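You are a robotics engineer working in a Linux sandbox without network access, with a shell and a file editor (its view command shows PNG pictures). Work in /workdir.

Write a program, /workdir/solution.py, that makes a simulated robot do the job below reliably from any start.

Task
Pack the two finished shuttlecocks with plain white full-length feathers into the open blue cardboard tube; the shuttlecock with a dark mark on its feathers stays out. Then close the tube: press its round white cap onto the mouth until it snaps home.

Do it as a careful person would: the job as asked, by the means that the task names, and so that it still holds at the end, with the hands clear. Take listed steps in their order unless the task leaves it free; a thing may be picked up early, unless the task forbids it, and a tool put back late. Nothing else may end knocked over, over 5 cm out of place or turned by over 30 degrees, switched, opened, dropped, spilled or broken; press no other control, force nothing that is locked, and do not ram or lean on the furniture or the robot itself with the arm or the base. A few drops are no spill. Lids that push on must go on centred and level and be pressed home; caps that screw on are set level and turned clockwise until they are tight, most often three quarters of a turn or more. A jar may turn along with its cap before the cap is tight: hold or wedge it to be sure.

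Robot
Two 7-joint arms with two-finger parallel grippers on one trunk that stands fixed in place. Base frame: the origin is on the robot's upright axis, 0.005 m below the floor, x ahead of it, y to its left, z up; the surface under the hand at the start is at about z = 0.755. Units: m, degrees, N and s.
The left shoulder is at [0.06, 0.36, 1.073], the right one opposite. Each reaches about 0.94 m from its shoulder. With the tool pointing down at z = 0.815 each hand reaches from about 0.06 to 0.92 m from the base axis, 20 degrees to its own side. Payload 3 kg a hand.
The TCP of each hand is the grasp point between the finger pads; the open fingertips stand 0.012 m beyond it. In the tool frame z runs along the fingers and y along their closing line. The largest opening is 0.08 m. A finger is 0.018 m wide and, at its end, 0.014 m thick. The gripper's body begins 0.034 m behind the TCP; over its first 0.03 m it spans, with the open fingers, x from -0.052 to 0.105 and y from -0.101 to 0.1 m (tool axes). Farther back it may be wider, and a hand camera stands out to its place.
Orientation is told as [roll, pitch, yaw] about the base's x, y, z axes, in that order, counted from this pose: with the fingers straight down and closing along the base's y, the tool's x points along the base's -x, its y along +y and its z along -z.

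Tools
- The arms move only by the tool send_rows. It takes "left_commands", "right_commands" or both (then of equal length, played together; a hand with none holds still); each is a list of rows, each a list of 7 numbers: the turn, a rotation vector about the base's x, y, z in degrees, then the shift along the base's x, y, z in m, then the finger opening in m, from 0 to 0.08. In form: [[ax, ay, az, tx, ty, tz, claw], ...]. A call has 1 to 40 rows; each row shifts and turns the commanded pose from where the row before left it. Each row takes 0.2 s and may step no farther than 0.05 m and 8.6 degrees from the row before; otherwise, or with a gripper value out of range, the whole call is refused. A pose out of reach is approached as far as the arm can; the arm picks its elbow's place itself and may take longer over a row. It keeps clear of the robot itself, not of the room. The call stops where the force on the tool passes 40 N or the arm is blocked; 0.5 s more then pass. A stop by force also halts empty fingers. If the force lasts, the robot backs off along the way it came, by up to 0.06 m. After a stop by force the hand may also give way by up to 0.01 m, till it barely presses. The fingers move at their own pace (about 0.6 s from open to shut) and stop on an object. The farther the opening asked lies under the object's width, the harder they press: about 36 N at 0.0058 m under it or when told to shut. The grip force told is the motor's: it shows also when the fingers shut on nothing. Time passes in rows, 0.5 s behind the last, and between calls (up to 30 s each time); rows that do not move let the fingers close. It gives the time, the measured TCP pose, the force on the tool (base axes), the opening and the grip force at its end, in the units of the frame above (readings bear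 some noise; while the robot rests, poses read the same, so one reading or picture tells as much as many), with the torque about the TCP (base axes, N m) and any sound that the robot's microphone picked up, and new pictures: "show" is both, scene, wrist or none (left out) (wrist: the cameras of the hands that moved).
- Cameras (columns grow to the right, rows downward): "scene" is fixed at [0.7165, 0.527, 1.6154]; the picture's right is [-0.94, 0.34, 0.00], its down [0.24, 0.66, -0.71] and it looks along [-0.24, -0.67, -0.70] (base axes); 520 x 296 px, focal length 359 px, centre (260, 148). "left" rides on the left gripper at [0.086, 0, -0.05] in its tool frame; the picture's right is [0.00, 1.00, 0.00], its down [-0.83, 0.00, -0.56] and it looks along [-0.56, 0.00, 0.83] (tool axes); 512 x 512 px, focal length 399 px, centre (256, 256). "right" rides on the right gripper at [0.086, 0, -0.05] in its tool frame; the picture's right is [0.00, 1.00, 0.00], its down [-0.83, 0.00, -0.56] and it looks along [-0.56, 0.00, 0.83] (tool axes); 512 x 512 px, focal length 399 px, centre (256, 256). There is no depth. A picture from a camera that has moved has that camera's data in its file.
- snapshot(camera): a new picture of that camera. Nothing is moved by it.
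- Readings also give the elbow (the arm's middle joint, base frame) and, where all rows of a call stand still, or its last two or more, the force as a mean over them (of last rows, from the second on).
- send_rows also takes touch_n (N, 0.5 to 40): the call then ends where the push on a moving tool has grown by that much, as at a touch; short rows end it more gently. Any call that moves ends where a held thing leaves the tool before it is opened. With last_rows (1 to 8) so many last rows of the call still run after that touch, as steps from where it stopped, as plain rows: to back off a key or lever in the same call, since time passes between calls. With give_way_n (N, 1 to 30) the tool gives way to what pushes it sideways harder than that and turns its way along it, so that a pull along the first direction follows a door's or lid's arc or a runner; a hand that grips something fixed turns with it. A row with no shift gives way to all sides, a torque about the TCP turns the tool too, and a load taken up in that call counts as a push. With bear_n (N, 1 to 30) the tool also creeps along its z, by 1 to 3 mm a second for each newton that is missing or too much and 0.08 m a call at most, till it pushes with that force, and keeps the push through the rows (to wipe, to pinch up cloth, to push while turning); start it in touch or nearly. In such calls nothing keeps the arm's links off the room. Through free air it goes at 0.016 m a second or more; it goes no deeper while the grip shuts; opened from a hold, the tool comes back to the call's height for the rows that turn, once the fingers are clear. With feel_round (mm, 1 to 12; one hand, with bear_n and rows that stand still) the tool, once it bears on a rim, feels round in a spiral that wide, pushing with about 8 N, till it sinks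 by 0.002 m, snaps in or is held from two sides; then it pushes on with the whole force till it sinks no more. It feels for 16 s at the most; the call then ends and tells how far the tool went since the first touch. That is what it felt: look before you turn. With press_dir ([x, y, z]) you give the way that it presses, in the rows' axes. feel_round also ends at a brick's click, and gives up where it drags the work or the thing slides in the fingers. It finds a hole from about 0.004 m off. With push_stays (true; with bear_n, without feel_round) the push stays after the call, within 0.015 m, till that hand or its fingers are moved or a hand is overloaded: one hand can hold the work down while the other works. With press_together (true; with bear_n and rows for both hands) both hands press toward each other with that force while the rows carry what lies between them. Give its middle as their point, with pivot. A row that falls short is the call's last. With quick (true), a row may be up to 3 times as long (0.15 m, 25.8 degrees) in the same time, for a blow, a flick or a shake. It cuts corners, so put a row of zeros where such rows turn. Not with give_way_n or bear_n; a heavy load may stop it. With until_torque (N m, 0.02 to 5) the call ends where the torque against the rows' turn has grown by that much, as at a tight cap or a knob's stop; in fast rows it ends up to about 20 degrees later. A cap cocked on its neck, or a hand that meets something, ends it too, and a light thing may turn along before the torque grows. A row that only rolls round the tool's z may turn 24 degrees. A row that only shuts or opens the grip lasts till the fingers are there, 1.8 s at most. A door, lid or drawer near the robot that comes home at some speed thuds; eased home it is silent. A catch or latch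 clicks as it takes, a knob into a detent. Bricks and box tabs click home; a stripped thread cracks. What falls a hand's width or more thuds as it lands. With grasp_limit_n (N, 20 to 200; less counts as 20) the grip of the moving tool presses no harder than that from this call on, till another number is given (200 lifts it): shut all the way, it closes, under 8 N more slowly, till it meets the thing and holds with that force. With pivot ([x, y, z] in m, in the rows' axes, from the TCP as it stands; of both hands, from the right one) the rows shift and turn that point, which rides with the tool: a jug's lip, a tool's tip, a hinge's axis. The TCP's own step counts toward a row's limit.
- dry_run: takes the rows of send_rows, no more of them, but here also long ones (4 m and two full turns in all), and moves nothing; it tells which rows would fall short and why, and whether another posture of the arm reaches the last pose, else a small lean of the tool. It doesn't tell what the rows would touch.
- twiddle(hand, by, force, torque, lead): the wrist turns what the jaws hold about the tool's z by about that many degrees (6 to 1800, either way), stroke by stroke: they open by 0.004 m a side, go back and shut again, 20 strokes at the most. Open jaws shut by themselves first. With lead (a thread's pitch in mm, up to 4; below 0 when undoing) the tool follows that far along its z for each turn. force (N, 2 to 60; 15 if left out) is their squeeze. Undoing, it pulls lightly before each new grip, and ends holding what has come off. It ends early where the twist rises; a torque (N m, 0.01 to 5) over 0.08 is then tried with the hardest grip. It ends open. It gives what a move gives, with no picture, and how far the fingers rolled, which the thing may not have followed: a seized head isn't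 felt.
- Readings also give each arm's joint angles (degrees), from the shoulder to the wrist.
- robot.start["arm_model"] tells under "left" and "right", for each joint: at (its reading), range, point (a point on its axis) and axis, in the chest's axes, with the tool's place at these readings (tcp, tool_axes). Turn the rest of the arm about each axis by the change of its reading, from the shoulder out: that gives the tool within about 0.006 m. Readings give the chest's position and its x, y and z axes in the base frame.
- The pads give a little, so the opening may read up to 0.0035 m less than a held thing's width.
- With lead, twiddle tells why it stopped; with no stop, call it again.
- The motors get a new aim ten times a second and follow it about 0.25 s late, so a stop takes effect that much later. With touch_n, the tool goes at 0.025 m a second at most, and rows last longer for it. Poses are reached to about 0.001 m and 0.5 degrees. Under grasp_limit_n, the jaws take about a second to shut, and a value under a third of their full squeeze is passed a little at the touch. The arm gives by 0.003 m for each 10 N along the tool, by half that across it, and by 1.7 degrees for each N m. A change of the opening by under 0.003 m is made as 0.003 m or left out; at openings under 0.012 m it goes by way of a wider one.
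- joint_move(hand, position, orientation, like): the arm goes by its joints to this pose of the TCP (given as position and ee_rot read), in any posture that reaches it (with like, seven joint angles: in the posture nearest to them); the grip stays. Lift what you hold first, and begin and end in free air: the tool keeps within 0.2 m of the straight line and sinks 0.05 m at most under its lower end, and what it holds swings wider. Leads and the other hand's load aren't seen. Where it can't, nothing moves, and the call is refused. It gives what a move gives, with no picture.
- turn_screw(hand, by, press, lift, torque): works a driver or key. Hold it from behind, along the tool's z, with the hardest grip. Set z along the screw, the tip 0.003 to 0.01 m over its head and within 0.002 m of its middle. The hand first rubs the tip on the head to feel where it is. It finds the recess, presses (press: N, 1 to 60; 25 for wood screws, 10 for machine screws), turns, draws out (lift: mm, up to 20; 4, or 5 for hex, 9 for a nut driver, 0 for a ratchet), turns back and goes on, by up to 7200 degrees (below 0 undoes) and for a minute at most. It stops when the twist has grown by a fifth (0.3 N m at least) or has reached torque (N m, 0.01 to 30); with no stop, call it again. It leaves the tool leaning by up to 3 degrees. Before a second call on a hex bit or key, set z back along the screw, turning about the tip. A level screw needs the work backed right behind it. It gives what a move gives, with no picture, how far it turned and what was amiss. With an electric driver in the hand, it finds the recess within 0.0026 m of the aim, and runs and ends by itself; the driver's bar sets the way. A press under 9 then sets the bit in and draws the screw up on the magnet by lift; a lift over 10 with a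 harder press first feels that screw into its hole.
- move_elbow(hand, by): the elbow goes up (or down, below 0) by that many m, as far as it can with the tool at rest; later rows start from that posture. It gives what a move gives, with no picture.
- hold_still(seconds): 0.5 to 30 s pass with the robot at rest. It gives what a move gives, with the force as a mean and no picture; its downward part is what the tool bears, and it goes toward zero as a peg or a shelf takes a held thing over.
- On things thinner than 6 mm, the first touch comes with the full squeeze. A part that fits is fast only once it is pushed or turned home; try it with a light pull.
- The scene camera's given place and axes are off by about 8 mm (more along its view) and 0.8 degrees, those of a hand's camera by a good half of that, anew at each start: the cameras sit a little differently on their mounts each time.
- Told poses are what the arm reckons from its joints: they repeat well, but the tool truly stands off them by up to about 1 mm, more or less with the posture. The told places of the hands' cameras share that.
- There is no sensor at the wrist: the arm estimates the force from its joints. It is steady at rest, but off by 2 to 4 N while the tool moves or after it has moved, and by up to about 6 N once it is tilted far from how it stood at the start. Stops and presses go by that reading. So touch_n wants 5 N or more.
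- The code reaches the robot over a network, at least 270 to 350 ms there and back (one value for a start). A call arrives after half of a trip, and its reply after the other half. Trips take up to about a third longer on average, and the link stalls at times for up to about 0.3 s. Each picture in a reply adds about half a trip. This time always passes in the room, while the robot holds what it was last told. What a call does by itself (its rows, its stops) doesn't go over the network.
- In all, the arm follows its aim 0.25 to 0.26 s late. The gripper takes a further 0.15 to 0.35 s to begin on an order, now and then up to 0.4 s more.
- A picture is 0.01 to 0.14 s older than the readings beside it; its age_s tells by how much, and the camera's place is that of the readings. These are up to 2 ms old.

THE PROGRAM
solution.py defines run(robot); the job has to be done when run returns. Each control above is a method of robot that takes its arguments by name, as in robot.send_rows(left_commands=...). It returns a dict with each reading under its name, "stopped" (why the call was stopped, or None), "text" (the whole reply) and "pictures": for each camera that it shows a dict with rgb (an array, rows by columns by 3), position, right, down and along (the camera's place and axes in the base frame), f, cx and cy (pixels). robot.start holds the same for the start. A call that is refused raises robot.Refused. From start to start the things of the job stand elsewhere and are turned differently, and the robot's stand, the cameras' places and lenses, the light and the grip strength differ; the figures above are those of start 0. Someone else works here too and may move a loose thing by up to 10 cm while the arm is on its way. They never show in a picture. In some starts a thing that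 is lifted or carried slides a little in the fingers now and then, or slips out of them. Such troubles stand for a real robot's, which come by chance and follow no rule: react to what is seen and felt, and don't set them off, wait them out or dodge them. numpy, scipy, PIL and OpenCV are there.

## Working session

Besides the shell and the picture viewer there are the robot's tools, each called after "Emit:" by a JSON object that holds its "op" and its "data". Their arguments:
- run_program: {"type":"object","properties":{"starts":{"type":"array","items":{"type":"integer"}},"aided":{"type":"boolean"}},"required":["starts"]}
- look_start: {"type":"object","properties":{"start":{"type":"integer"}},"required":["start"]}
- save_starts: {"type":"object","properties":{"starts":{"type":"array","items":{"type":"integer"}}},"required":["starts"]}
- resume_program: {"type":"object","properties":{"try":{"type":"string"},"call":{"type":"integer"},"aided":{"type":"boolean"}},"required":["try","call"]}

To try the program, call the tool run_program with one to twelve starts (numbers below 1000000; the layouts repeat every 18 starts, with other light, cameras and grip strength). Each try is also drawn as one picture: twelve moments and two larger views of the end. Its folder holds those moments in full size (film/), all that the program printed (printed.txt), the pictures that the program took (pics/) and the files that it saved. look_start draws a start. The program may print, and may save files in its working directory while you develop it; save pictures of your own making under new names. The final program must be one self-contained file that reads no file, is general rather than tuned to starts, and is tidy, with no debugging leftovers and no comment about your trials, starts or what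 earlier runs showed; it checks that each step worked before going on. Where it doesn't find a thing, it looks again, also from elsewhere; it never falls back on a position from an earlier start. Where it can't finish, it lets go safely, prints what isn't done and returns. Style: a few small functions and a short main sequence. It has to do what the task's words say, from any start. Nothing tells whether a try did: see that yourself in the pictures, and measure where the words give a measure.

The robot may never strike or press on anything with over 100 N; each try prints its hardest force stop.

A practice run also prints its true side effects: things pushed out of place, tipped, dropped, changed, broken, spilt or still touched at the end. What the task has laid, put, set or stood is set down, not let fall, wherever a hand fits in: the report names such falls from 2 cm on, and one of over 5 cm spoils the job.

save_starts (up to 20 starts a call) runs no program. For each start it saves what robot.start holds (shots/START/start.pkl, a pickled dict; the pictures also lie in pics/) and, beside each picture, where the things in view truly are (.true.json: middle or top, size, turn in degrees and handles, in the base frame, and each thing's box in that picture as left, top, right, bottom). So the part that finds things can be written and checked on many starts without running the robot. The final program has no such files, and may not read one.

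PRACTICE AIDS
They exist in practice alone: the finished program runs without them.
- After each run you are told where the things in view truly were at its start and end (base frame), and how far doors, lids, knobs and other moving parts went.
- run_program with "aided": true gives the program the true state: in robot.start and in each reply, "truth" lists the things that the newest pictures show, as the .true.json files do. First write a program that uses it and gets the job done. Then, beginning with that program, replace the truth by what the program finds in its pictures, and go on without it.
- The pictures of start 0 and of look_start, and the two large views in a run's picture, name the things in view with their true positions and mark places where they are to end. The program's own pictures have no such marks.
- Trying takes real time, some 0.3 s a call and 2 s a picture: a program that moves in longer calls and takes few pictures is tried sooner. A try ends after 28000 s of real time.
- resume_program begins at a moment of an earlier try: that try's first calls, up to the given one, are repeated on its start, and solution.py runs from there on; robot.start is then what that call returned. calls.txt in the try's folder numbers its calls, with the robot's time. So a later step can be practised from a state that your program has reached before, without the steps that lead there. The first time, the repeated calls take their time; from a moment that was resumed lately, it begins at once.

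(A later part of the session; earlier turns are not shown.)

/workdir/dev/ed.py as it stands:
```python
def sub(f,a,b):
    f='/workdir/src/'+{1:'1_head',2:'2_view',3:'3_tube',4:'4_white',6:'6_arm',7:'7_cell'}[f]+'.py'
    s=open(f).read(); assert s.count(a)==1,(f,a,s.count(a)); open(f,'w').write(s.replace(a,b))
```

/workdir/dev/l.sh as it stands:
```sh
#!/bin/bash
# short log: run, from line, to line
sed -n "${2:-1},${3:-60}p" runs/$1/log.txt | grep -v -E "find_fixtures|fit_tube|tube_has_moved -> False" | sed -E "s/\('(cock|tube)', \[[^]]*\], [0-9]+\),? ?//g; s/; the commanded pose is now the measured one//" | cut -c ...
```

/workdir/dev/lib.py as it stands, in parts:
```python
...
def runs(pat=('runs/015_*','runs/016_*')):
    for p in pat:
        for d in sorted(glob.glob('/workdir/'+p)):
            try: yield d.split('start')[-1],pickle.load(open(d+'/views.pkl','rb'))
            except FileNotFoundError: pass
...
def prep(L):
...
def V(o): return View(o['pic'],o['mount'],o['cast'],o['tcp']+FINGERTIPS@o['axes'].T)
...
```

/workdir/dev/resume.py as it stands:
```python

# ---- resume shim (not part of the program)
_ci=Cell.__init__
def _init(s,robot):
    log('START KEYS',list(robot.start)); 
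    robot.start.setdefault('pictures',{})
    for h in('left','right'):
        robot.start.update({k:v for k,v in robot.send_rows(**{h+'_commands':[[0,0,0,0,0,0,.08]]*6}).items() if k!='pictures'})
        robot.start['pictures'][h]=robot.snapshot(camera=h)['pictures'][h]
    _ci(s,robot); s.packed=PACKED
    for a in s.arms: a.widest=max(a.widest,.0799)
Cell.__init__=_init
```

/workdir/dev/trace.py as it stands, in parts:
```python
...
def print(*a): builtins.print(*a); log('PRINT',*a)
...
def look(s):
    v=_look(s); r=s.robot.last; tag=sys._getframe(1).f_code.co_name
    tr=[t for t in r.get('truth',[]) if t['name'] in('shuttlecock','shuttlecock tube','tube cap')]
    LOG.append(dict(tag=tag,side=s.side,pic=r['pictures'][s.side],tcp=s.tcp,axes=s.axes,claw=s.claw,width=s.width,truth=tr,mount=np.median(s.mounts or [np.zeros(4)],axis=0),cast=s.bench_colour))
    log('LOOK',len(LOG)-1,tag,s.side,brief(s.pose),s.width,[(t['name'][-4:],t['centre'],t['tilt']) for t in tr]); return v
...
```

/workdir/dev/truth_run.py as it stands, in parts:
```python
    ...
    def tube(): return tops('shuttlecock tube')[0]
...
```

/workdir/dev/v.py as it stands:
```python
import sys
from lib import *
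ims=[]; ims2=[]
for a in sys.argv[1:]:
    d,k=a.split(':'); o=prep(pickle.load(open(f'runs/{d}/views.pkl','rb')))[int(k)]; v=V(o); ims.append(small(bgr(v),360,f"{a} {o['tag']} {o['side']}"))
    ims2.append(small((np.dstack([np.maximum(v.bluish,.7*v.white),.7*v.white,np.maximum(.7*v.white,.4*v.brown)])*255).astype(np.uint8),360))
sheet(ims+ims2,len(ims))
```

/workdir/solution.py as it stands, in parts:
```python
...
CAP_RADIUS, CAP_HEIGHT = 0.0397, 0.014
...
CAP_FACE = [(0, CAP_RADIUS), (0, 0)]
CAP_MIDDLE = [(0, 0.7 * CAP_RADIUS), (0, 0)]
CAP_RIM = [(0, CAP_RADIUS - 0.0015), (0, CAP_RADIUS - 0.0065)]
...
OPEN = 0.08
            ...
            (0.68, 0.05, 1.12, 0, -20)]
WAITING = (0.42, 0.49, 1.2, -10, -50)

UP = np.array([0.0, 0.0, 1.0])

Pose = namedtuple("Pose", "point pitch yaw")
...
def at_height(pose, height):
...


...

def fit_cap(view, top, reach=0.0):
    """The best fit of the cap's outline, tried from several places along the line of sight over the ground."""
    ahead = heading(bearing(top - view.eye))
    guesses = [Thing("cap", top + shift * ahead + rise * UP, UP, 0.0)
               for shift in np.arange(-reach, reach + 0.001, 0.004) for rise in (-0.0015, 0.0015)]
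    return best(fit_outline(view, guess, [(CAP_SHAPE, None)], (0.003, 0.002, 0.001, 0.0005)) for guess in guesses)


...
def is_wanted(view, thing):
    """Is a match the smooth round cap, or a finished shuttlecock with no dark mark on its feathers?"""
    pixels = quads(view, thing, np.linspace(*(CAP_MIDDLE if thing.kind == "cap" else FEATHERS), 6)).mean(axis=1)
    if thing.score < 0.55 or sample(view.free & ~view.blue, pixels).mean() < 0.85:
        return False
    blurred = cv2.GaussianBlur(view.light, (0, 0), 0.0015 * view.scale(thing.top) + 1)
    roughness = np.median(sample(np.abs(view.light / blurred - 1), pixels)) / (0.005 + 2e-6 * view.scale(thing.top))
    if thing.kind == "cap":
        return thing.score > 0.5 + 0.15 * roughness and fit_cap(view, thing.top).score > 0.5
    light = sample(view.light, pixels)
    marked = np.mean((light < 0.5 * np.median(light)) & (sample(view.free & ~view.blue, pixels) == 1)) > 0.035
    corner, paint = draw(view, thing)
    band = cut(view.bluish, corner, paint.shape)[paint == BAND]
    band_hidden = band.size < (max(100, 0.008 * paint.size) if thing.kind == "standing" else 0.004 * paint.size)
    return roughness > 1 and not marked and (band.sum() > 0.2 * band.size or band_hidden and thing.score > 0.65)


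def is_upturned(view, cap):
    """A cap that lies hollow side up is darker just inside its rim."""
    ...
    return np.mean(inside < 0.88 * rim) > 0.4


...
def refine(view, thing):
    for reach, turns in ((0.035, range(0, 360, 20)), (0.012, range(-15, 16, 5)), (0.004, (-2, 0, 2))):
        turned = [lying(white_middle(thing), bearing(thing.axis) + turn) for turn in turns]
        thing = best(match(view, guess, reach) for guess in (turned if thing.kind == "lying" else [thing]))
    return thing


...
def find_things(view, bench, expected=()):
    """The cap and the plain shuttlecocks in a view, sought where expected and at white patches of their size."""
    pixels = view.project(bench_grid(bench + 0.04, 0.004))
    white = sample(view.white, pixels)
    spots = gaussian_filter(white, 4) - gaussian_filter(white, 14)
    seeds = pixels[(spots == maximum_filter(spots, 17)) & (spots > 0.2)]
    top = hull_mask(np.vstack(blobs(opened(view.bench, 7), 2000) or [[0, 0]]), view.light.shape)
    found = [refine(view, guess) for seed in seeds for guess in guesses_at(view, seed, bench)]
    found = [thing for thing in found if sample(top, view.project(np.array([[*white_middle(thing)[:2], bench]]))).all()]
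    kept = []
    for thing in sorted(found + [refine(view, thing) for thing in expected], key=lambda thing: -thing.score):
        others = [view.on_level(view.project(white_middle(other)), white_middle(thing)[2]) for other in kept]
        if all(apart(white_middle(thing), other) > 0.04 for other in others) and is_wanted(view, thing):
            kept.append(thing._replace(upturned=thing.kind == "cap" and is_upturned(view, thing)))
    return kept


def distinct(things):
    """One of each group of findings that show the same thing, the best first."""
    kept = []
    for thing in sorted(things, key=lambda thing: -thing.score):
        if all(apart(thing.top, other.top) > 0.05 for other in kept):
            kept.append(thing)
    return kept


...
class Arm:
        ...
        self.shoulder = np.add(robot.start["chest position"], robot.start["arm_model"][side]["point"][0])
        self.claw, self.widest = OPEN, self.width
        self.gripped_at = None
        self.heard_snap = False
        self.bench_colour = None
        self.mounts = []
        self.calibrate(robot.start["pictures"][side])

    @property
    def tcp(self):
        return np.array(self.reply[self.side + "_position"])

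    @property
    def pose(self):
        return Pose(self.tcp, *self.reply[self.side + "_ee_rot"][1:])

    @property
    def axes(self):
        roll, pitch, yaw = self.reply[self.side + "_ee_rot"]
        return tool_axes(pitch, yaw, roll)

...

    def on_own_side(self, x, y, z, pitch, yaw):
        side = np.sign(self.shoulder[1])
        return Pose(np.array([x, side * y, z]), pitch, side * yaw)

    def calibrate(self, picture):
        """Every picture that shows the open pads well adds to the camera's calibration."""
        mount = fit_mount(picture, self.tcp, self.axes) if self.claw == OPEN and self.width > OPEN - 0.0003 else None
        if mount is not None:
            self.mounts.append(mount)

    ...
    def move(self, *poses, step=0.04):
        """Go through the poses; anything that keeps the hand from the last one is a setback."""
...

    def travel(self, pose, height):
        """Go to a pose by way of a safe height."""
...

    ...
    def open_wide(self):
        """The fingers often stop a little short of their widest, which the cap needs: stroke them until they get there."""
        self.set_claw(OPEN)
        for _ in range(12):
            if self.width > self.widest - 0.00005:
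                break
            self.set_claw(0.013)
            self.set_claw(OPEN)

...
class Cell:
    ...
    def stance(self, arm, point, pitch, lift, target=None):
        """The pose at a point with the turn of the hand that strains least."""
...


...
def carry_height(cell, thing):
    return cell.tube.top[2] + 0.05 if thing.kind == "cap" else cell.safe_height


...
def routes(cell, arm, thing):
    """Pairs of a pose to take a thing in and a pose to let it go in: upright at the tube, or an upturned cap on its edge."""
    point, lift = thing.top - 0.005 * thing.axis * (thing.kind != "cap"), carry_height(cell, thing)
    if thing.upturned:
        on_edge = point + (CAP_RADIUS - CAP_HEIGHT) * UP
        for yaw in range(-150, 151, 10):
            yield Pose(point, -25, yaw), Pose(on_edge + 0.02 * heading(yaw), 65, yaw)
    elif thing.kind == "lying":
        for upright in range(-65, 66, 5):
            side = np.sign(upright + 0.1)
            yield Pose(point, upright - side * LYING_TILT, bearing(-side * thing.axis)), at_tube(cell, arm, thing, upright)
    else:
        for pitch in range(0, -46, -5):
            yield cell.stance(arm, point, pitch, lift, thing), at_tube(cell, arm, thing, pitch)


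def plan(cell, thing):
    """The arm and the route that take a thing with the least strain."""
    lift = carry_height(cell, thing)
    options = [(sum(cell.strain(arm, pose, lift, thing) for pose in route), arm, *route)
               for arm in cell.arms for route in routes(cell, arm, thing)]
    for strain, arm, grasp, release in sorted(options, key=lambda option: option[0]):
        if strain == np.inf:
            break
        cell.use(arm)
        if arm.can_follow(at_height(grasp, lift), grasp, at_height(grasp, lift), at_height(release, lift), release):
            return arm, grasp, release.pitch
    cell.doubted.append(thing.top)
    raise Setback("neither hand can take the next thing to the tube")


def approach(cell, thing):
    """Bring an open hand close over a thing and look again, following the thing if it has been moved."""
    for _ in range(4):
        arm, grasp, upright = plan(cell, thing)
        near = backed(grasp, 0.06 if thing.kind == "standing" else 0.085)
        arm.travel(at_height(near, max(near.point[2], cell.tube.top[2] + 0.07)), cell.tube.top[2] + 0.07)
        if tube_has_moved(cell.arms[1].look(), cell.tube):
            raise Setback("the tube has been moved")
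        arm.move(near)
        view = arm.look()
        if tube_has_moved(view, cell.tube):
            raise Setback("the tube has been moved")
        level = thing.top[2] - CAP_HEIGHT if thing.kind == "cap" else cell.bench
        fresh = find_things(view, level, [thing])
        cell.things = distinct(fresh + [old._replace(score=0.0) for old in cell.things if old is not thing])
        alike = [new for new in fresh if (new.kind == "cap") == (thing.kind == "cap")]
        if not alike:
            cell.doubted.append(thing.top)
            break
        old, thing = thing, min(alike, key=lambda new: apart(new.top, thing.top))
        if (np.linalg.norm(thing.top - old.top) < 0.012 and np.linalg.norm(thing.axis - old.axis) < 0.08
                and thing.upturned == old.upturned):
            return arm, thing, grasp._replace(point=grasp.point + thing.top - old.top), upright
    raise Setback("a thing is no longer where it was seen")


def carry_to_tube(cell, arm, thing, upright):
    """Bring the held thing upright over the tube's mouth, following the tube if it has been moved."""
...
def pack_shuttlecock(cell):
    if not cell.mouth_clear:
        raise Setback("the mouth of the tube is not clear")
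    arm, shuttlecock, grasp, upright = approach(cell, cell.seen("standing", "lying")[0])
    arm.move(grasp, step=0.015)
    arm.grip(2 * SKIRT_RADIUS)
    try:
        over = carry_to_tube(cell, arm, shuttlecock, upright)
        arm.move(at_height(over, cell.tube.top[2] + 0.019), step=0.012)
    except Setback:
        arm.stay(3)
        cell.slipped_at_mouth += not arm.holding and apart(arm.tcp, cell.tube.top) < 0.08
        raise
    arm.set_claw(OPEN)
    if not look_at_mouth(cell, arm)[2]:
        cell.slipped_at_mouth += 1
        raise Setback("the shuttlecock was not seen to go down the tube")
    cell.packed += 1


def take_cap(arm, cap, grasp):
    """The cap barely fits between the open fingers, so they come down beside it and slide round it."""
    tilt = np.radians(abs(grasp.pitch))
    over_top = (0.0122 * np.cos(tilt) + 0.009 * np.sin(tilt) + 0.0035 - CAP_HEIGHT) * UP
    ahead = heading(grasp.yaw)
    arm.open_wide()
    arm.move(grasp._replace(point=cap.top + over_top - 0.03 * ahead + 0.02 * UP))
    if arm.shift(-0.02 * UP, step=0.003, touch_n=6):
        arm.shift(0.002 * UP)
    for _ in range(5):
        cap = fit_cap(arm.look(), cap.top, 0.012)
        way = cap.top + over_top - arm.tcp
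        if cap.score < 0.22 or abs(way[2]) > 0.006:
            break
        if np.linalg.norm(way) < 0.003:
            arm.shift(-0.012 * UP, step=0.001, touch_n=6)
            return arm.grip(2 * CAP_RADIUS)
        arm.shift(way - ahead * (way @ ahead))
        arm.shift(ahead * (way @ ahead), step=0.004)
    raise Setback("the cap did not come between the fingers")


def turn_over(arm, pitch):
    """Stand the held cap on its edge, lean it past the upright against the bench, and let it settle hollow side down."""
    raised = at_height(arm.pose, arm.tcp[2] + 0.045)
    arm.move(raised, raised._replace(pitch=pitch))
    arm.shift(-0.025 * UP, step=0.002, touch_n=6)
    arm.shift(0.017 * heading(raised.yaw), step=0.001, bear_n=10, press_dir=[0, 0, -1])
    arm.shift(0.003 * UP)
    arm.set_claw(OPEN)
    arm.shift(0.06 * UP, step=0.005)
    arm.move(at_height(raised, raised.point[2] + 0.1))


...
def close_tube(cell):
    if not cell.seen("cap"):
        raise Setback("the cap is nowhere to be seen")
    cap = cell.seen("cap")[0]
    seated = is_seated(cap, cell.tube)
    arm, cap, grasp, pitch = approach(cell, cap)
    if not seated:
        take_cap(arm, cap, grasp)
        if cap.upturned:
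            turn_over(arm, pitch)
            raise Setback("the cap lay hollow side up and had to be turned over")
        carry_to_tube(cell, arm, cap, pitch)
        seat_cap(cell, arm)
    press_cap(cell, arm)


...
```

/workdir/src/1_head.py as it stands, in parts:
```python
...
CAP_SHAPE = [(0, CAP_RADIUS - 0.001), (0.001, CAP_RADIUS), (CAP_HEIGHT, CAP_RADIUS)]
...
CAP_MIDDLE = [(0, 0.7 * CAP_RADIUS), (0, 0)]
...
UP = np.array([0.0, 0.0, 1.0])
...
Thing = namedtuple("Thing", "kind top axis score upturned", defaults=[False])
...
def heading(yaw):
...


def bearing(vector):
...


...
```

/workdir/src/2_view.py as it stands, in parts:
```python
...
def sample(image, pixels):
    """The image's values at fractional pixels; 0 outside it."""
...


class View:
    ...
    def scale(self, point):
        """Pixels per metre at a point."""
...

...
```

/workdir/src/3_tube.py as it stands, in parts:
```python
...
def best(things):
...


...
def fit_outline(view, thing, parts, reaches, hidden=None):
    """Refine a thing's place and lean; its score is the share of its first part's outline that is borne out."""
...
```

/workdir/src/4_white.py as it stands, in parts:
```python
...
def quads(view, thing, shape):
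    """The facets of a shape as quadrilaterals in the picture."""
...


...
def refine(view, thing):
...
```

Emit:
{"op": "resume_program", "data": {"try": "025_start245", "call": 68, "aided": true}}

```text
start 245: the program ran to its end; ended at 386 s after 123 calls; force stops 0; side effects: none; picture: runs/034_start245/film.png
truly, at the start (base frame, m): shuttlecock middle [0.575, 0.201, 0.797], turned -56.0 degrees; shuttlecock tube middle [0.792, 0.061, 0.87], turned -125.0 degrees; shuttlecock middle [0.446, 0.012, 0.797], turned 171.0 degrees
truly, at the end (base frame, m): shuttlecock tube middle [0.793, 0.06, 0.87], turned -125.0 degrees; feather middle [0.531, -0.429, 0.773], turned 171.0 degrees; feather middle [0.526, -0.463, 0.766], turned -145.0 degrees; feather middle [0.504, -0.416, 0.765], turned -127.0 degrees; feather middle [0.555, -0.431, 0.774], turned -180.0 degrees; feather middle [0.536, -0.463, 0.766], turned -150.0 degrees
Setback: the cap lay hollow side up and had to be turned over
Setback: the cap did not come between the fingers
Done: the plain shuttlecocks are in the tube and the cap has snapped home.
```

Emit:
{"op": "resume_program", "data": {"try": "024_start241", "call": 67, "aided": true}}

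```text
start 241: the program ran to its end; ended at 970 s after 388 calls; force stops 1, the hardest at 40 N; side effects: stray feather was pushed out of place; picture: runs/035_start241/film.png
truly, at the start (base frame, m): shuttlecock middle [0.436, 0.275, 0.795], turned 155.0 degrees; shuttlecock tube middle [0.622, 0.153, 0.868], turned -113.0 degrees; shuttlecock middle [0.434, 0.036, 0.795], turned 52.0 degrees; tube cap middle [0.661, -0.091, 0.76], turned -84.0 degrees
truly, at the end (base frame, m): shuttlecock tube middle [0.622, 0.153, 0.868], turned -113.0 degrees
Setback: a thing is no longer where it was seen
Setback: the cap did not come between the fingers
Setback: a thing is no longer where it was seen
Setback: a thing is no longer where it was seen
Setback: a thing is no longer where it was seen
Setback: the cap lay hollow side up and had to be turned over
Setback: a thing is no longer where it was seen
Setback: a thing is no longer where it was seen
Setback: a thing is no longer where it was seen
Setback: the cap lay hollow side up and had to be turned over
Not done: 2 of 2 shuttlecocks are packed and the tube is not closed.
```

Emit:
{"op": "resume_program", "data": {"try": "024_start248", "call": 68, "aided": true}}

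```text
start 248: the program ran to its end; ended at 809 s after 304 calls; force stops 0; side effects: none; picture: runs/036_start248/film.png
truly, at the start (base frame, m): shuttlecock middle [0.676, 0.133, 0.783], turned 141.0 degrees; shuttlecock tube middle [0.685, -0.02, 0.855], turned -164.0 degrees; shuttlecock middle [0.5, 0.101, 0.783], turned -84.0 degrees
truly, at the end (base frame, m): shuttlecock middle [0.687, -0.02, 0.812], turned 160.0 degrees; shuttlecock tube middle [0.685, -0.02, 0.855], turned -164.0 degrees
Setback: neither hand can take the next thing to the tube
Setback: neither hand can take the next thing to the tube
Setback: neither hand can take the next thing to the tube
Setback: neither hand can take the next thing to the tube
Setback: neither hand can take the next thing to the tube
Setback: neither hand can take the next thing to the tube
Setback: neither hand can take the next thing to the tube
Setback: neither hand can take the next thing to the tube
Setback: neither hand can take the next thing to the tube
Setback: neither hand can take the next thing to the tube
Not done: 2 of 2 shuttlecocks are packed and the tube is not closed.
```

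```bash
cd /workdir && dev/l.sh 034_start245 28 95 | grep -v -E "survey (left|right)|seating|dry_run"; echo; dev/l.sh 035_start241 1 150 | grep -v -E "survey (left|right)|seating|dry_run|inspect_tube|see_tube"; echo;  dev/l.sh 036_start248 1 22
```

```text
LOOK 8 take_cap right P([540.6, -102.0, 772.3],-25,-0) 0.08 [(' cap', [0.538, -0.102, 0.762], 180)]
199.0 send_rows ["stopped in row 6 (right hand): the force on the tool changed by as much as was asked; the commanded pose now lies on the row's line, as far along as the tool got"]
209.2 send_rows ["stopped in row 13 (right hand): the force on the tool changed by as much as was asked; the commanded pose now lies on the row's line, as far along as the tool got"]
PRINT Setback: the cap lay hollow side up and had to be turned over
LOOK 11 inspect_tube left P([768.3, 77.0, 1091.4],-15,-22) 0.0796 [(' cap', [0.559, -0.093, 0.762], 0)]
   see_tube -> [<tube [792.3, 64.3, 987.4] ax[-0.0, 0.0] 1.00>, None, True]
   find_things -> [<cap [559.3, -92.6, 771.4] ax[0.0, 0.0] 0.95>]
   find_things -> [<cap [558.0, -87.1, 771.4] ax[0.0, 0.0] 0.93>]
   survey -> [<cap [559.3, -92.6, 771.4] ax[0.0, 0.0] 0.95>]
   plan -> [left, P([559.3, -92.6, 771.4],-10,-32), -10]
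LOOK 12 approach right P([421.0, -489.0, 1200.8],-10,50) 0.08 [(' cap', [0.559, -0.093, 0.762], 0)]
LOOK 13 approach left P([547.3, -84.9, 855.3],-10,-32) 0.0796 [(' cap', [0.559, -0.093, 0.762], 0)]
   find_things -> [<cap [560.5, -89.6, 771.4] ax[0.0, 0.0] 0.97>]
   approach -> [left, <cap [560.5, -89.6, 771.4] ax[0.0, 0.0] 0.97>, P([560.5, -89.6, 771.4],-10,-32), -10]
LOOK 14 take_cap left P([535.8, -74.4, 774.3],-10,-33) 0.08 [(' cap', [0.559, -0.093, 0.762], 0)]
LOOK 15 take_cap left P([560.2, -89.2, 774.3],-10,-33) 0.08 [(' cap', [0.563, -0.092, 0.762], 0)]
LOOK 16 take_cap left P([566.2, -89.1, 774.2],-10,-33) 0.08 [(' cap', [0.566, -0.089, 0.762], 0)]
LOOK 17 take_cap left P([567.5, -86.3, 775.7],-10,-33) 0.08 [(' cap', [0.567, -0.087, 0.762], 0)]
LOOK 18 take_cap left P([569.0, -83.7, 774.6],-10,-33) 0.08 [(' cap', [0.569, -0.084, 0.762], 0)]
PRINT Setback: the cap did not come between the fingers
LOOK 21 inspect_tube right P([742.8, 40.8, 1082.7],-30,30) 0.08 [(' cap', [0.571, -0.081, 0.762], 0)]
   see_tube -> [<tube [792.4, 60.1, 984.9] ax[-0.01, -0.0] 0.99>, None, True]
   find_things -> [<cap [569.3, -83.5, 768.9] ax[0.0, 0.0] 0.94>]
   find_things -> [<cap [570.5, -79.9, 768.9] ax[0.0, 0.0] 0.95>]
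   survey -> [<cap [570.5, -79.9, 768.9] ax[0.0, 0.0] 0.95>]
   plan -> [left, P([570.5, -79.9, 768.9],-10,-31), -10]
LOOK 22 approach right P([419.9, -490.9, 1199.8],-10,50) 0.08 [(' cap', [0.571, -0.081, 0.762], 0)]
LOOK 23 approach left P([557.1, -72.4, 852.6],-10,-31) 0.08 [(' cap', [0.571, -0.081, 0.762], 0)]
   find_things -> [<cap [568.5, -82.5, 768.9] ax[0.0, 0.0] 0.93>]
   approach -> [left, <cap [568.5, -82.5, 768.9] ax[0.0, 0.0] 0.93>, P([568.5, -82.5, 768.9],-10,-31), -10]
LOOK 24 take_cap left P([543.0, -67.4, 771.8],-10,-31) 0.08 [(' cap', [0.571, -0.081, 0.762], 0)]
LOOK 25 take_cap left P([566.5, -80.5, 775.1],-10,-31) 0.08 [(' cap', [0.571, -0.083, 0.762], 0)]
331.6 send_rows ["stopped in row 11 (left hand): the force on the tool changed by as much as was asked; the commanded pose now lies on the row's line, as far along as the tool got"]
LOOK 26 carry_to_tube left P([792.1, 58.8, 1034.4],-10,-12) 0.0782 [(' cap', [0.797, 0.057, 1.027], 0)]
   carry_to_tube -> P([787.5, 59.1, 1034.9],-10,-12)
LOOK 27 seat_cap left P([787.0, 59.4, 1034.8],-10,-12) 0.0782 [(' cap', [0.792, 0.057, 1.028], 0)]
LOOK 28 seat_cap left P([787.0, 61.8, 1002.9],-10,-12) 0.0782 [(' cap', [0.792, 0.06, 0.995], 0)]
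LOOK 29 seat_cap left P([787.0, 62.2, 1003.1],-10,-12) 0.0782 [(' cap', [0.792, 0.061, 0.995], 0)]
LOOK 30 seat_cap left P([787.1, 62.7, 1002.0],-10,-12) 0.0782 [(' cap', [0.792, 0.062, 0.995], 0)]

START KEYS ['stopped', 'text', 't', 'left_position', 'left_ee_rot', 'left_wrist_force', 'left_mean force', 'left_ft_torque', 'left_width', 'left_grasp_force', 'left_joint angles', 'left_elbow', 'right_position'
   find_things -> []
   find_things -> [<cap [577.7, -201.0, 768.9] ax[0.0, 0.0] 0.79>]
   survey -> [<cap [577.7, -201.0, 768.9] ax[0.0, 0.0] 0.79>]
   plan -> [right, P([577.7, -201.0, 768.9],0,7), 0]
LOOK 3 approach left P([419.5, 489.5, 1200.7],-10,-50) 0.0801 [(' cap', [0.583, -0.195, 0.76], 180)]
LOOK 4 approach right P([577.4, -200.2, 853.6],0,7) 0.0797 [(' cap', [0.583, -0.195, 0.76], 180)]
   find_things -> [<cap [579.6, -201.7, 768.9] ax[0.0, 0.0] 0.75>]
   plan -> [right, P([579.6, -201.7, 768.9],-25,-10), 65]
LOOK 5 approach left P([419.5, 489.5, 1200.7],-10,-50) 0.0801 [(' cap', [0.583, -0.195, 0.76], 180)]
LOOK 6 approach right P([543.6, -194.6, 846.2],-25,-10) 0.0797 [(' cap', [0.583, -0.195, 0.76], 180)]
   find_things -> []
PRINT Setback: a thing is no longer where it was seen
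   find_things -> [<cap [577.5, -201.0, 766.9] ax[0.0, 0.0] 0.79>]
   find_things -> []
   find_things -> []
   find_things -> [<cap [579.1, -201.6, 766.9] ax[0.0, 0.0] 0.82>]
   find_things -> [<cap [579.3, -202.8, 766.9] ax[0.0, 0.0] 0.77>]
   find_things -> [<cap [587.9, -194.1, 766.9] ax[0.0, 0.0] 0.68>]
   find_things -> []
   find_things -> [<cap [585.1, -201.4, 766.9] ax[0.0, 0.0] 0.83>]
   find_things -> []
   find_things -> []
   survey -> [<cap [585.1, -201.4, 766.9] ax[0.0, 0.0] 0.83>]
   plan -> [right, P([585.1, -201.4, 766.9],-25,-10), 65]
LOOK 18 approach left P([420.4, 491.7, 1199.9],-10,-50) 0.0801 [(' cap', [0.583, -0.195, 0.76], 180)]
LOOK 19 approach right P([548.6, -197.3, 845.2],-25,-10) 0.0797 [(' cap', [0.583, -0.195, 0.76], 180)]
   find_things -> [<cap [577.2, -200.1, 766.9] ax[0.0, 0.0] 0.72>]
   approach -> [right, <cap [577.2, -200.1, 766.9] ax[0.0, 0.0] 0.72>, P([577.2, -200.1, 766.9],-25,-10), 65]
LOOK 20 take_cap right P([547.9, -195.1, 770.7],-25,-10) 0.0801 [(' cap', [0.583, -0.195, 0.76], 180)]
LOOK 21 take_cap right P([586.3, -196.4, 772.1],-25,-10) 0.0801 [(' cap', [0.589, -0.197, 0.76], 180)]
LOOK 22 take_cap right P([573.5, -200.6, 773.0],-25,-10) 0.0801 []
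279.9 send_rows ['stopped in row 4 (right hand): the force on the tool passed its limit at 40 N (the readings are from after the stop)']
LOOK 23 take_cap right P([582.6, -203.0, 772.6],-25,-10) 0.0801 []
LOOK 24 take_cap right P([590.0, -203.4, 772.2],-25,-10) 0.0801 [(' cap', [0.591, -0.203, 0.76], 180)]
PRINT Setback: the cap did not come between the fingers
   find_things -> [<cap [590.0, -206.5, 767.0] ax[0.0, 0.0] 0.76>]
   find_things -> []
   find_things -> []
   find_things -> [<cap [592.0, -207.1, 767.0] ax[0.0, 0.0] 0.80>]
   find_things -> [<cap [590.5, -206.1, 767.0] ax[0.0, 0.0] 0.73>]
   find_things -> []
   find_things -> []
   find_things -> [<cap [592.7, -208.6, 767.0] ax[0.0, 0.0] 0.84>]
   find_things -> []
   find_things -> []
   survey -> [<cap [592.7, -208.6, 767.0] ax[0.0, 0.0] 0.84>]
   plan -> [right, P([592.7, -208.6, 767.0],0,6), 0]
LOOK 36 approach left P([419.5, 490.1, 1199.5],-10,-50) 0.0801 [(' cap', [0.594, -0.207, 0.76], 180)]
LOOK 37 approach right P([592.5, -207.3, 851.8],0,6) 0.0801 [(' cap', [0.594, -0.207, 0.76], 180)]
   find_things -> [<cap [593.5, -206.9, 767.0] ax[0.0, 0.0] 0.73>]
   plan -> [right, P([593.5, -206.9, 767.0],-25,-20), 65]
LOOK 38 approach left P([419.5, 490.1, 1199.5],-10,-50) 0.0801 [(' cap', [0.594, -0.207, 0.76], 180)]
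LOOK 39 approach right P([559.4, -194.3, 844.5],-25,-20) 0.0801 [(' cap', [0.594, -0.207, 0.76], 180)]
   find_things -> []
PRINT Setback: a thing is no longer where it was seen
   find_things -> [<cap [591.5, -205.6, 766.5] ax[0.0, 0.0] 0.73>]
   find_things -> []
   find_things -> []
   find_things -> [<cap [591.8, -207.3, 766.5] ax[0.0, 0.0] 0.81>]
   find_things -> [<cap [591.9, -206.3, 766.5] ax[0.0, 0.0] 0.73>]
   find_things -> [<cap [597.6, -205.0, 766.5] ax[0.0, 0.0] 0.63>]
   find_things -> []
   find_things -> [<cap [592.8, -208.7, 766.5] ax[0.0, 0.0] 0.86>]
   find_things -> []
   find_things -> []
   survey -> [<cap [592.8, -208.7, 766.5] ax[0.0, 0.0] 0.86>]
   plan -> [right, P([592.8, -208.7, 766.5],-25,-20), 65]
LOOK 51 approach left P([419.6, 488.7, 1201.1],-10,-50) 0.0801 [(' cap', [0.594, -0.207, 0.76], 180)]

START KEYS ['stopped', 'text', 't', 'left_position', 'left_ee_rot', 'left_wrist_force', 'left_mean force', 'left_ft_torque', 'left_width', 'left_grasp_force', 'left_joint angles', 'left_elbow', 'right_position'
LOOK 0 survey left P([499.1, 130.3, 1220.4],12,-0) 0.08 []
LOOK 1 survey right P([500.0, -129.4, 1220.6],12,0) 0.08 []
LOOK 2 inspect_tube right P([655.9, -36.6, 1090.1],-15,28) 0.08 [(' cap', [0.644, -0.121, 0.747], 180)]
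   see_tube -> [<tube [684.4, -19.9, 969.7] ax[-0.0, -0.01] 0.97>, None, True]
   find_things -> [<cap [643.7, -127.3, 753.7] ax[0.0, 0.0] 0.72>]
   find_things -> [<cap [643.3, -119.2, 753.7] ax[0.0, 0.0] 0.79>]
   survey -> [<cap [643.3, -119.2, 753.7] ax[0.0, 0.0] 0.79>]
   seating -> [[-0.0412 -0.0993  0.    ], -0.2300]
PRINT Setback: neither hand can take the next thing to the tube
LOOK 3 survey right P([500.0, -129.8, 1220.3],12,0) 0.08 []
LOOK 4 survey left P([501.1, 130.4, 1221.5],12,0) 0.08 []
LOOK 5 inspect_tube left P([664.1, -8.8, 1075.8],-15,-31) 0.08 [(' cap', [0.644, -0.121, 0.747], 180)]
   see_tube -> [<tube [682.2, -20.3, 971.5] ax[-0.01, 0.01] 0.97>, None, True]
   find_things -> [<cap [643.4, -119.4, 755.5] ax[0.0, 0.0] 0.81>]
   find_things -> [<cap [642.0, -127.4, 755.5] ax[0.0, 0.0] 0.73>]
LOOK 6 survey left P([600.7, 327.4, 1159.5],5,-25) 0.08 []
LOOK 7 survey right P([600.1, -329.0, 1159.7],5,24) 0.08 []
```

```bash
cd /workdir && cat > dev/slides.py <<'E'
import sys
from lib import *
for s,L in runs(sys.argv[1:]):
    t=''
    for k,o in enumerate(L[:60]):
        if o['tag'] in('carry_to_tube',):
            n='tube cap' if o['claw']>.05 else 'shuttlecock'
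            c=[q for q in o['truth'] if q['name']==n and np.linalg.norm(q['centre']-o['tcp'])<.08]
            t+=f" {n[:1]}:{(c[0]['centre'][2]-o['tcp'][2]+(.007 if n=='tube cap' else .0375))*1e3:.0f}/{c[0]['tilt']}" if c else f' {n[:1]}:?'
    print(s,t,end=' |')
E
python3 dev/slides.py 'runs/018_*' 'runs/019_*' 'runs/02[1245]_*'
```

```text
1  s:-1/5 |3  s:2/0 s:1/1 t:-1/0 |198  s:1/1 s:-3/5 t:0/0 |199  s:0/0 s:1/0 t:-3/1 |200  s:1/0 s:0/0 t:0/1 |202  s:-3/4 s:1/2 t:-0/0 |203  s:1/1 s:1/0 t:-1/0 |204  s:-1/1 s:1/0 t:-0/0 |205  s:0/2 s:1/1 t:0/0 |206  s:1/0 s:1/0 t:-1/0 |207  s:-1/1 s:1/1 t:-4/0 |208  s:-0/1 s:-1/0 t:-1/0 |209  s:-0/2 s:0/2 s:1/1 t:-2/0 |214  s:-1/1 s:-0/1 t:-2/1 |217  s:1/1 s:-0/0 t:-4/1 |218  s:0/0 s:2/1 t:-0/0 |220  s:-1/1 |222  s:-2/3 s:-2/2 s:-1/3 s:-1/3 s:-2/1 s:-1/1 s:-1/1 s:-1/1 s:-2/2 s:-3/2 s:-3/2 s:-2/2 s:-2/1 s:-2/2 s:-2/2 s:-1/2 |228  s:1/1 |229  s:1/1 s:0/1 t:-0/0 |230  s:1/1 s:-1/1 t:-5/0 |231  s:2/0 s:3/0 t:-3/1 |235  s:1/1 s:-0/0 t:-1/0 |236  s:2/0 s:-0/1 t:-3/0 |237  s:0/1 s:-1/1 t:-3/3 |240  s:1/0 s:2/1 t:-0/0 |241  s:-0/0 s:-1/1 t:-1/179 |242  s:1/0 s:-0/0 t:0/0 |243  s:-0/0 s:0/0 t:-2/0 |245  s:-0/1 s:1/1 t:-2/0 |247  s:-0/1 s:1/0 t:-1/0 |248  s:1/1 s:1/1 t:0/180 |249  s:-4/4 s:-1/1 t:-3/3 |250  s:0/0 s:0/0 t:0/0 |245  s:0/2 s:2/2 t:-5/180 |250  s:1/0 s:1/0 |
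```

```bash
cd /workdir && cat > dev/upfit.py <<'E'
import sys
from lib import *
from multiprocessing import Pool
cv2.setNumThreads(1)
IN=[(0,0.037),(0,0.037)]
def fc(view, top, parts, reach=0.0):
    ahead = heading(bearing(top - view.eye))
    guesses = [Thing("cap", top + shift * ahead + rise * UP, UP, 0.0)
               for shift in np.arange(-reach, reach + 0.001, 0.004) for rise in (-0.0015, 0.0015)]
    return best(fit_outline(view, guess, [(p,None) for p in parts], (0.003, 0.002, 0.001, 0.0005)) for guess in guesses)
def one(d):
    L=prep(pickle.load(open(d+'/views.pkl','rb'))); out=[]; rng=np.random.default_rng(0)
    for k,o in enumerate(L[:140]):
        tr=[t for t in o['truth'] if t['name']=='tube cap' and t['tilt']>170]
        if not tr or o['tcp'][2]>.9: continue
        top=np.array(tr[0]['centre'])+.007*UP; v=V(o); near=o['tag']=='take_cap'
        g=top+rng.normal(0,.0015,3) if near else refine(v,Thing('cap',top,UP,0)).top
        t=f"{d[5:]} {k} {o['tag'][0]} {(g-top)*1e3}"
        for parts in([CAP_SHAPE],[IN],[IN,CAP_SHAPE]):
            c=fc(v,g,parts,.012*near); t+=f" | {((c.top-top)*1e3).round(1)} {c.score:.2f}"
        out.append(t)
    return out
ds=[d for p in sys.argv[1:] for d in sorted(glob.glob(p))]
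with Pool(2) as P: print('\n'.join(sum(P.map(one,ds),[])))
E
time python3 dev/upfit.py 'runs/035_*' 'runs/024_start248' 'runs/029_*'
```

```text
035_start241 4 a [-2.71 -6.57  0.  ] | [-1.2 -8.6 -0.7] 0.67 | [-3.7 -6.9  3. ] 1.00 | [-4.1 -6.9  3.8] 0.99
035_start241 6 a [-5.5  -5.32  0.  ] | [-6.4 -5.2  0.7] 0.56 | [-5.6 -5.3  0.5] 1.00 | [-6.  -5.3  0.7] 1.00
035_start241 19 a [-6.01 -5.11  0.  ] | [-7.  -5.   0.2] 0.54 | [-5.9 -5.3  0.4] 1.00 | [-6.4 -5.2  0.7] 1.00
035_start241 20 t [ 0.19 -0.2   0.96] | [ 4.  -1.9 -1. ] 0.80 | [ 0.5 -2.8  4.5] 0.98 | [-0.1 -0.2  4.5] 1.00
035_start241 21 t [ 0.16 -0.8   0.54] | [-15.6  -3.1   2.8] 0.75 | [-16.2  -3.4   3.2] 0.94 | [-16.8  -3.3   3.3] 0.92
035_start241 24 t [ 1.96  1.42 -1.06] | [ 2.4 -0.2 -0.4] 0.66 | [ 0.8 -0.7 -0.3] 0.91 | [ 0.3 -0.6 -0.2] 0.88
035_start241 37 a [-0.47  0.    0.  ] | [-1.1  0.4 -1.8] 0.64 | [-2.2 -1.1  4.5] 0.71 | [-0.1  0.   0. ] 0.99
035_start241 39 a [-0.67  0.27  0.  ] | [-0.1 -0.1 -1.3] 0.60 | [ 0.9 -0.4 -0.6] 1.00 | [ 0.4 -0.2 -0.3] 0.99
035_start241 52 a [-1.86  1.09  0.  ] | [-0.5  0.6 -1.7] 0.63 | [ 0.4  0.3 -1.1] 0.99 | [-0.   0.5 -0.9] 0.99
035_start241 65 a [-1.4  -0.09  0.  ] | [-0.4  0.2  0.2] 0.64 | [-3.1 -1.5  4.2] 0.71 | [-0.7  0.  -0.6] 0.98
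035_start241 67 a [-1.2   0.91  0.  ] | [-0.2  0.2 -0.2] 0.67 | [ 0.7 -0.1 -1. ] 1.00 | [ 0.3  0.1 -0.7] 0.99
035_start241 80 a [-2.02  0.78  0.  ] | [-0.4  0.5 -1.9] 0.62 | [-2.5  0.5 -0.7] 0.70 | [ 0.   0.3 -1.1] 1.00
035_start241 81 t [-1.9  -0.93  0.06] | [ 2.1 -1.  -1.6] 0.77 | [-2.2  1.9 -1.1] 0.85 | [ 0.6 -0.3 -1.3] 0.93
035_start241 82 t [-3.49 -0.33 -1.87] | [-0.8  0.1 -0.9] 0.70 | [-0.4 -0.1 -0.8] 0.94 | [-0.7  0.  -0.8] 0.93
035_start241 129 t [-1.1  -0.82 -0.47] | [ 0.2 -0.1 -0.5] 0.71 | [ 0.5 -0.1 -0.9] 0.80 | [-0.3 -0.2 -0.8] 0.76
024_start248 31 a [0.31 0.49 0.  ] | [ 2.5  2.2 -4.3] 0.72 | [ 0.3 -0.5  2.8] 0.74 | [0.4 0.8 0.4] 0.70
024_start248 32 t [ 0.19 -0.2   0.96] | [ 0.8  1.1 -0.4] 0.57 | [-2.4 -5.7  2.1] 0.57 | [ 0.5  0.8 -0.1] 0.56
024_start248 93 a [-0.77  0.31  0.  ] | [ 1.1  1.6 -4.2] 0.72 | [-0.8 -1.5  3.6] 0.73 | [-0.6  0.4  0.2] 0.74
024_start248 94 t [ 0.16 -0.8   0.54] | [-0.2  0.5 -0.4] 0.59 | [-0.5 -0.6  0.6] 0.59 | [-0.3  0.4 -0.1] 0.56
029_start245 8 t [ 0.19 -0.2   0.96] | [ 0.4 -0.4 -0.1] 0.65 | [ 0.7 -0.3 -0.4] 0.89 | [-4.5 -2.2 -0.1] 0.76
029_start245 13 a [-0.81 -0.03  0.  ] | [ 0.6  1.  -2. ] 0.57 | [ 0.6  0.5 -0.5] 1.00 | [ 0.3  0.3 -0.3] 1.00
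029_start245 26 a [1.59 3.99 0.  ] | [1.7 4.5 1.1] 0.72 | [1.7 4.1 0.6] 1.00 | [1.5 4.3 1.1] 1.00
029_start245 28 a [-1.55 -0.08  0.  ] | [-0.4  0.2 -0.3] 0.78 | [ 0.1  0.6 -1.1] 1.00 | [-0.2  0.4 -0.9] 1.00
029_start245 29 t [ 0.16 -0.8   0.54] | [-0.   0.4 -0.7] 0.79 | [ 0.   0.6 -0.7] 1.00 | [ 0.1  0.6 -0.8] 1.00
029_start245 30 t [ 1.96  1.42 -1.06] | [-0.3 -0.2 -0.6] 0.67 | [ 0.2  0.1 -0.8] 0.83 | [-0.2 -0.1 -0.7] 0.79
029_start245 37 t [-1.9  -0.93  0.06] | [-0.4 -0.7 -0.3] 0.74 | [ 0.2 -0.7 -0.2] 0.88 | [-0.4 -0.7 -0.2] 0.84
real	0m16.542s
user	0m30.299s
sys	0m0.361s
```

```bash
cd /workdir/dev && python3 - <<'E'
from ed import sub
sub(1,'CAP_MIDDLE = ','CAP_HOLLOW = [(0, 0.037)]\nCAP_MIDDLE = ')
sub(1,'''WAITING = (0.42, 0.49, 1.2, -10, -50)
''','''WAITING = (0.42, 0.49, 1.2, -10, -50)
WORK_SPOTS = [(x, y) for x in (0.5, 0.56) for y in (-0.08, 0, 0.08)]  # on the bench between the arms
''')
sub(3,'''def fit_cap(view, top, reach=0.0):''','''def fit_cap(view, top, reach=0.0, upturned=False):''')
sub(3,'''    return best(fit_outline(view, guess, [(CAP_SHAPE, None)], (0.003''','''    parts = [(CAP_HOLLOW, None), (CAP_SHAPE, None)] if upturned else [(CAP_SHAPE, None)]
    return best(fit_outline(view, guess, parts, (0.003''')
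sub(4,'and fit_cap(view, thing.top).score > 0.5','and fit_cap(view, thing.top, 0, thing.upturned).score > 0.5')
sub(4,'kept.append(thing._replace(upturned=thing.kind == "cap" and is_upturned(view, thing)))','kept.append(thing)')
sub(4,'''else [thing]))
    return thing
''','''else [thing]))
    return thing._replace(upturned=thing.kind == "cap" and thing.score > 0.5 and is_upturned(view, thing))
''')
sub(6,'''    def on_own_side(''','''    @property
    def wide_open(self):
        return self.claw == OPEN and self.width > self.widest - 0.00005

    def on_own_side(''')
sub(6,'if self.claw == OPEN and self.width > OPEN - 0.0003 else None','if self.wide_open else None')
sub(6,'            if self.width > self.widest - 0.00005:\n','            if self.wide_open:\n')
sub(7,'''        on_edge = point + (CAP_RADIUS - CAP_HEIGHT) * UP
        for yaw in range(-150, 151, 10):
            yield Pose(point, -25, yaw), Pose(on_edge + 0.02 * heading(yaw), 65, yaw)
''','''        grasp = cell.stance(arm, point, -25, lift, thing)
        for spot in WORK_SPOTS:
            for yaw in range(-120, 121, 20):
                yield grasp, Pose(np.append(spot, cell.bench + CAP_RADIUS), grasp.pitch + 90, yaw)
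''')
sub(7,'return arm, grasp, release.pitch','return arm, grasp, release')
sub(7,'arm, grasp, upright = plan(cell, thing)','arm, grasp, release = plan(cell, thing)')
sub(7,'thing.top - old.top), upright','thing.top - old.top), release')
sub(7,'arm, shuttlecock, grasp, upright = approach','arm, shuttlecock, grasp, release = approach')
sub(7,'carry_to_tube(cell, arm, shuttlecock, upright)','carry_to_tube(cell, arm, shuttlecock, release.pitch)')
sub(7,'arm, cap, grasp, pitch = approach','arm, cap, grasp, release = approach')
sub(7,'            turn_over(arm, pitch)','            turn_over(cell, arm, release)')
sub(7,'carry_to_tube(cell, arm, cap, pitch)','carry_to_tube(cell, arm, cap, release.pitch)')
sub(7,'def turn_over(arm, pitch):','def turn_over(cell, arm, release):')
sub(7,'''    raised = at_height(arm.pose, arm.tcp[2] + 0.045)
    arm.move(raised, raised._replace(pitch=pitch))
    arm.shift(-0.025 * UP, step=0.002, touch_n=6)
    arm.shift(0.017 * heading(raised.yaw), step=0.001, bear_n=10, press_dir=[0, 0, -1])
''','''    drag = 0.017 * heading(release.yaw)
    arm.travel(release._replace(point=release.point - drag + 0.015 * UP), cell.safe_height)
    arm.shift(-0.025 * UP, step=0.002, touch_n=6)
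    arm.shift(drag, step=0.001, bear_n=10, press_dir=[0, 0, -1])
''')
sub(7,'''    arm.move(at_height(raised, raised.point[2] + 0.1))
''','')
sub(7,'''    for _ in range(5):
        cap = fit_cap(arm.look(), cap.top, 0.012)
        way = cap.top + over_top - arm.tcp
        if cap.score < 0.22''','''    seen = cap
    for _ in range(5):
        seen = fit_cap(arm.look(), seen.top, 0.012, cap.upturned)
        way = seen.top + over_top - arm.tcp
        if seen.score < 0.22''')
sub(7,'''    return cell.tube.top[2] + 0.05 if thing.kind == "cap" else cell.safe_height''','''    return cell.tube.top[2] + 0.05 if thing.kind == "cap" and not thing.upturned else cell.safe_height''')
E
cd .. && python3 - <<'E'
s=open('dev/resume.py').read()
s=s.replace("a.widest=max(a.widest,.0799)","a.widest=max(a.widest,.0799); a.open_wide(); a.mounts=[]")
open('dev/resume.py','w').write(s)
E
(cat src/*.py dev/trace.py dev/resume.py; echo "PACKED=2") > solution.py
```

```text
(no output)
```

Emit:
{"op": "resume_program", "data": {"try": "024_start241", "call": 67, "aided": true}}

```text
start 241: the program ran to its end; ended at 317 s after 92 calls; force stops 0; side effects: none; picture: runs/037_start241/film.png
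truly, at the start (base frame, m): shuttlecock middle [0.436, 0.275, 0.795], turned 155.0 degrees; shuttlecock tube middle [0.622, 0.153, 0.868], turned -113.0 degrees; shuttlecock middle [0.434, 0.036, 0.795], turned 52.0 degrees; tube cap middle [0.661, -0.091, 0.76], turned -84.0 degrees
truly, at the end (base frame, m): shuttlecock tube middle [0.622, 0.153, 0.868], turned -113.0 degrees; tube cap middle [0.622, 0.153, 0.979], turned -162.0 degrees
Setback: the cap lay hollow side up and had to be turned over
Done: the plain shuttlecocks are in the tube and the cap has snapped home.
```

Emit:
{"op": "resume_program", "data": {"try": "024_start248", "call": 68, "aided": true}}

```text
start 248: the program ran to its end; ended at 934 s after 351 calls; force stops 0; side effects: none; picture: runs/038_start248/film.png
truly, at the start (base frame, m): shuttlecock middle [0.676, 0.133, 0.783], turned 141.0 degrees; shuttlecock tube middle [0.685, -0.02, 0.855], turned -164.0 degrees; shuttlecock middle [0.5, 0.101, 0.783], turned -84.0 degrees
truly, at the end (base frame, m): shuttlecock tube middle [0.685, -0.02, 0.855], turned -164.0 degrees
Setback: the cap lay hollow side up and had to be turned over
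Setback: a thing is no longer where it was seen
Setback: a thing is no longer where it was seen
Setback: a thing is no longer where it was seen
Setback: a thing is no longer where it was seen
Setback: a thing is no longer where it was seen
Setback: a thing is no longer where it was seen
Setback: a thing is no longer where it was seen
Setback: a thing is no longer where it was seen
Setback: a thing is no longer where it was seen
Not done: 2 of 2 shuttlecocks are packed and the tube is not closed.
```

```bash
cd /workdir && dev/l.sh 038_start248 1 75 | grep -v -E "survey (left|right)|seating|dry_run|see_tube" | cut -c1-170
```

```text
START KEYS ['stopped', 'text', 't', 'left_position', 'left_ee_rot', 'left_wrist_force', 'left_mean force', 'left_ft_torque', 'left_width', 'left_grasp_force', 'left_joint
LOOK 2 inspect_tube right P([654.5, -33.5, 1091.3],-15,28) 0.08 [(' cap', [0.644, -0.121, 0.747], 180)]
   find_things -> [<cap [644.9, -122.2, 753.6] ax[0.0, 0.0] 0.73>]
   find_things -> []
   survey -> [<cap [644.9, -122.2, 753.6] ax[0.0, 0.0] 0.73>]
   plan -> [right, P([644.9, -122.2, 753.6],-5,62), P([684.3, -19.8, 984.6],-5,19)]
LOOK 3 approach left P([419.9, 490.5, 1199.7],-10,-50) 0.08 [(' cap', [0.644, -0.121, 0.747], 180)]
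LOOK 4 approach right P([641.7, -128.6, 838.0],-5,62) 0.08 [(' cap', [0.644, -0.121, 0.747], 180)]
   find_things -> [<cap [644.1, -120.1, 753.6] ax[0.0, 0.0] 0.69>]
   plan -> [right, P([644.1, -120.1, 753.6],-25,22), P([500.0, -80.0, 779.3],65,60)]
LOOK 5 approach left P([419.9, 490.5, 1199.7],-10,-50) 0.08 [(' cap', [0.644, -0.121, 0.747], 180)]
LOOK 6 approach right P([610.8, -133.0, 829.6],-25,22) 0.08 [(' cap', [0.644, -0.121, 0.747], 180)]
   find_things -> [<cap [644.4, -120.2, 753.6] ax[0.0, 0.0] 0.66>]
   approach -> [right, <cap [644.4, -120.2, 753.6] ax[0.0, 0.0] 0.66>, P([644.4, -120.2, 753.6],-25,22), P([500.0, -80.0, 779.3],65,60)]
LOOK 7 take_cap right P([616.9, -132.3, 758.0],-25,22) 0.08 [(' cap', [0.644, -0.121, 0.747], 180)]
LOOK 8 take_cap right P([645.6, -120.1, 758.0],-25,22) 0.08 [(' cap', [0.645, -0.12, 0.747], 180)]
191.9 send_rows ["stopped in row 8 (right hand): the force on the tool changed by as much as was asked; the commanded pose now lies on the row's line, as far along as the
203.5 send_rows ["stopped in row 10 (right hand): the force on the tool changed by as much as was asked; the commanded pose now lies on the row's line, as far along as th
PRINT Setback: the cap lay hollow side up and had to be turned over
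LOOK 11 inspect_tube left P([667.0, -6.4, 1075.9],-15,-31) 0.08 []
   find_things -> [<cap [482.3, -105.6, 754.3] ax[0.0, 0.0] 0.82>]
   find_things -> [<cap [483.5, -108.4, 754.3] ax[0.0, 0.0] 0.67>]
   survey -> [<cap [482.3, -105.6, 754.3] ax[0.0, 0.0] 0.82>]
   plan -> [left, P([482.3, -105.6, 754.3],-25,-38), P([500.0, 80.0, 780.0],65,-60)]
LOOK 12 approach right P([420.7, -490.8, 1199.2],-10,50) 0.08 []
LOOK 13 approach left P([454.3, -84.3, 831.7],-25,-38) 0.08 []
   find_things -> []
PRINT Setback: a thing is no longer where it was seen
LOOK 16 inspect_tube right P([664.3, -37.6, 1076.3],-15,28) 0.08 []
   find_things -> [<cap [483.5, -110.0, 753.6] ax[0.0, 0.0] 0.69>]
   find_things -> [<cap [482.2, -105.7, 753.6] ax[0.0, 0.0] 0.83>]
   find_things -> [<cap [481.8, -105.9, 753.6] ax[0.0, 0.0] 0.67>]
   find_things -> []
   find_things -> [<cap [483.8, -108.6, 753.6] ax[0.0, 0.0] 0.69>]
   find_things -> []
   find_things -> []
   find_things -> []
```

```bash
cd /workdir && python3 dev/v.py 038_start248:6 038_start248:13 038_start248:1 038_start248:9; cat > dev/why.py <<'E'
import sys
from lib import *
d,k=sys.argv[1].split(':'); o=prep(pickle.load(open(f'runs/{d}/views.pkl','rb')))[int(k)]; v=V(o)
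m=refine(v,Thing('cap',np.array(eval(sys.argv[2])),UP,0))
px = quads(v, m, np.linspace(*CAP_MIDDLE, 6)).mean(axis=1); blurred = cv2.GaussianBlur(v.light, (0, 0), 0.0015 * v.scale(m.top) + 1)
print(m,np.median(sample(np.abs(v.light / blurred - 1), px)) /( 0.005 + 2e-6 * v.scale(m.top)),fit_cap(v,m.top),fit_cap(v,m.top,0,True))
E
python3 dev/why.py 038_start248:13 "[.482,-.106,.754]"; grep -n -E " (19[0-9]|20[0-9]|21[0-9])\.[0-9] s" runs/038_start248/calls.txt | tr '\n' ';'
```

```text
Thing(kind='cap', top=array([ 0.48, -0.11,  0.75]), axis=array([0., 0., 1.]), score=0.664276123046875, upturned=np.True_) 1.561458941130593 Thing(kind='cap', top=array([ 0.48, -0.11,  0.75]), axis=array([ 0.02, -0.02,  1.  ]), score=np.float64(0.65), upturned=False) Thing(kind='cap', top=array([ 0.48, -0.11,  0.75]), axis=array([0., 0., 1.]), score=np.float64(1.0), upturned=False)
100:100 191.9 s send_rows;101:101 194.4 s send_rows;102:102 200.8 s send_rows;103:103 203.5 s send_rows;104:104 208.0 s send_rows;105:105 209.0 s send_rows;106:106 211.1 s send_rows;107:107 214.5 s send_rows;108:108 216.0 s send_rows;109:109 218.0 s send_rows;
```

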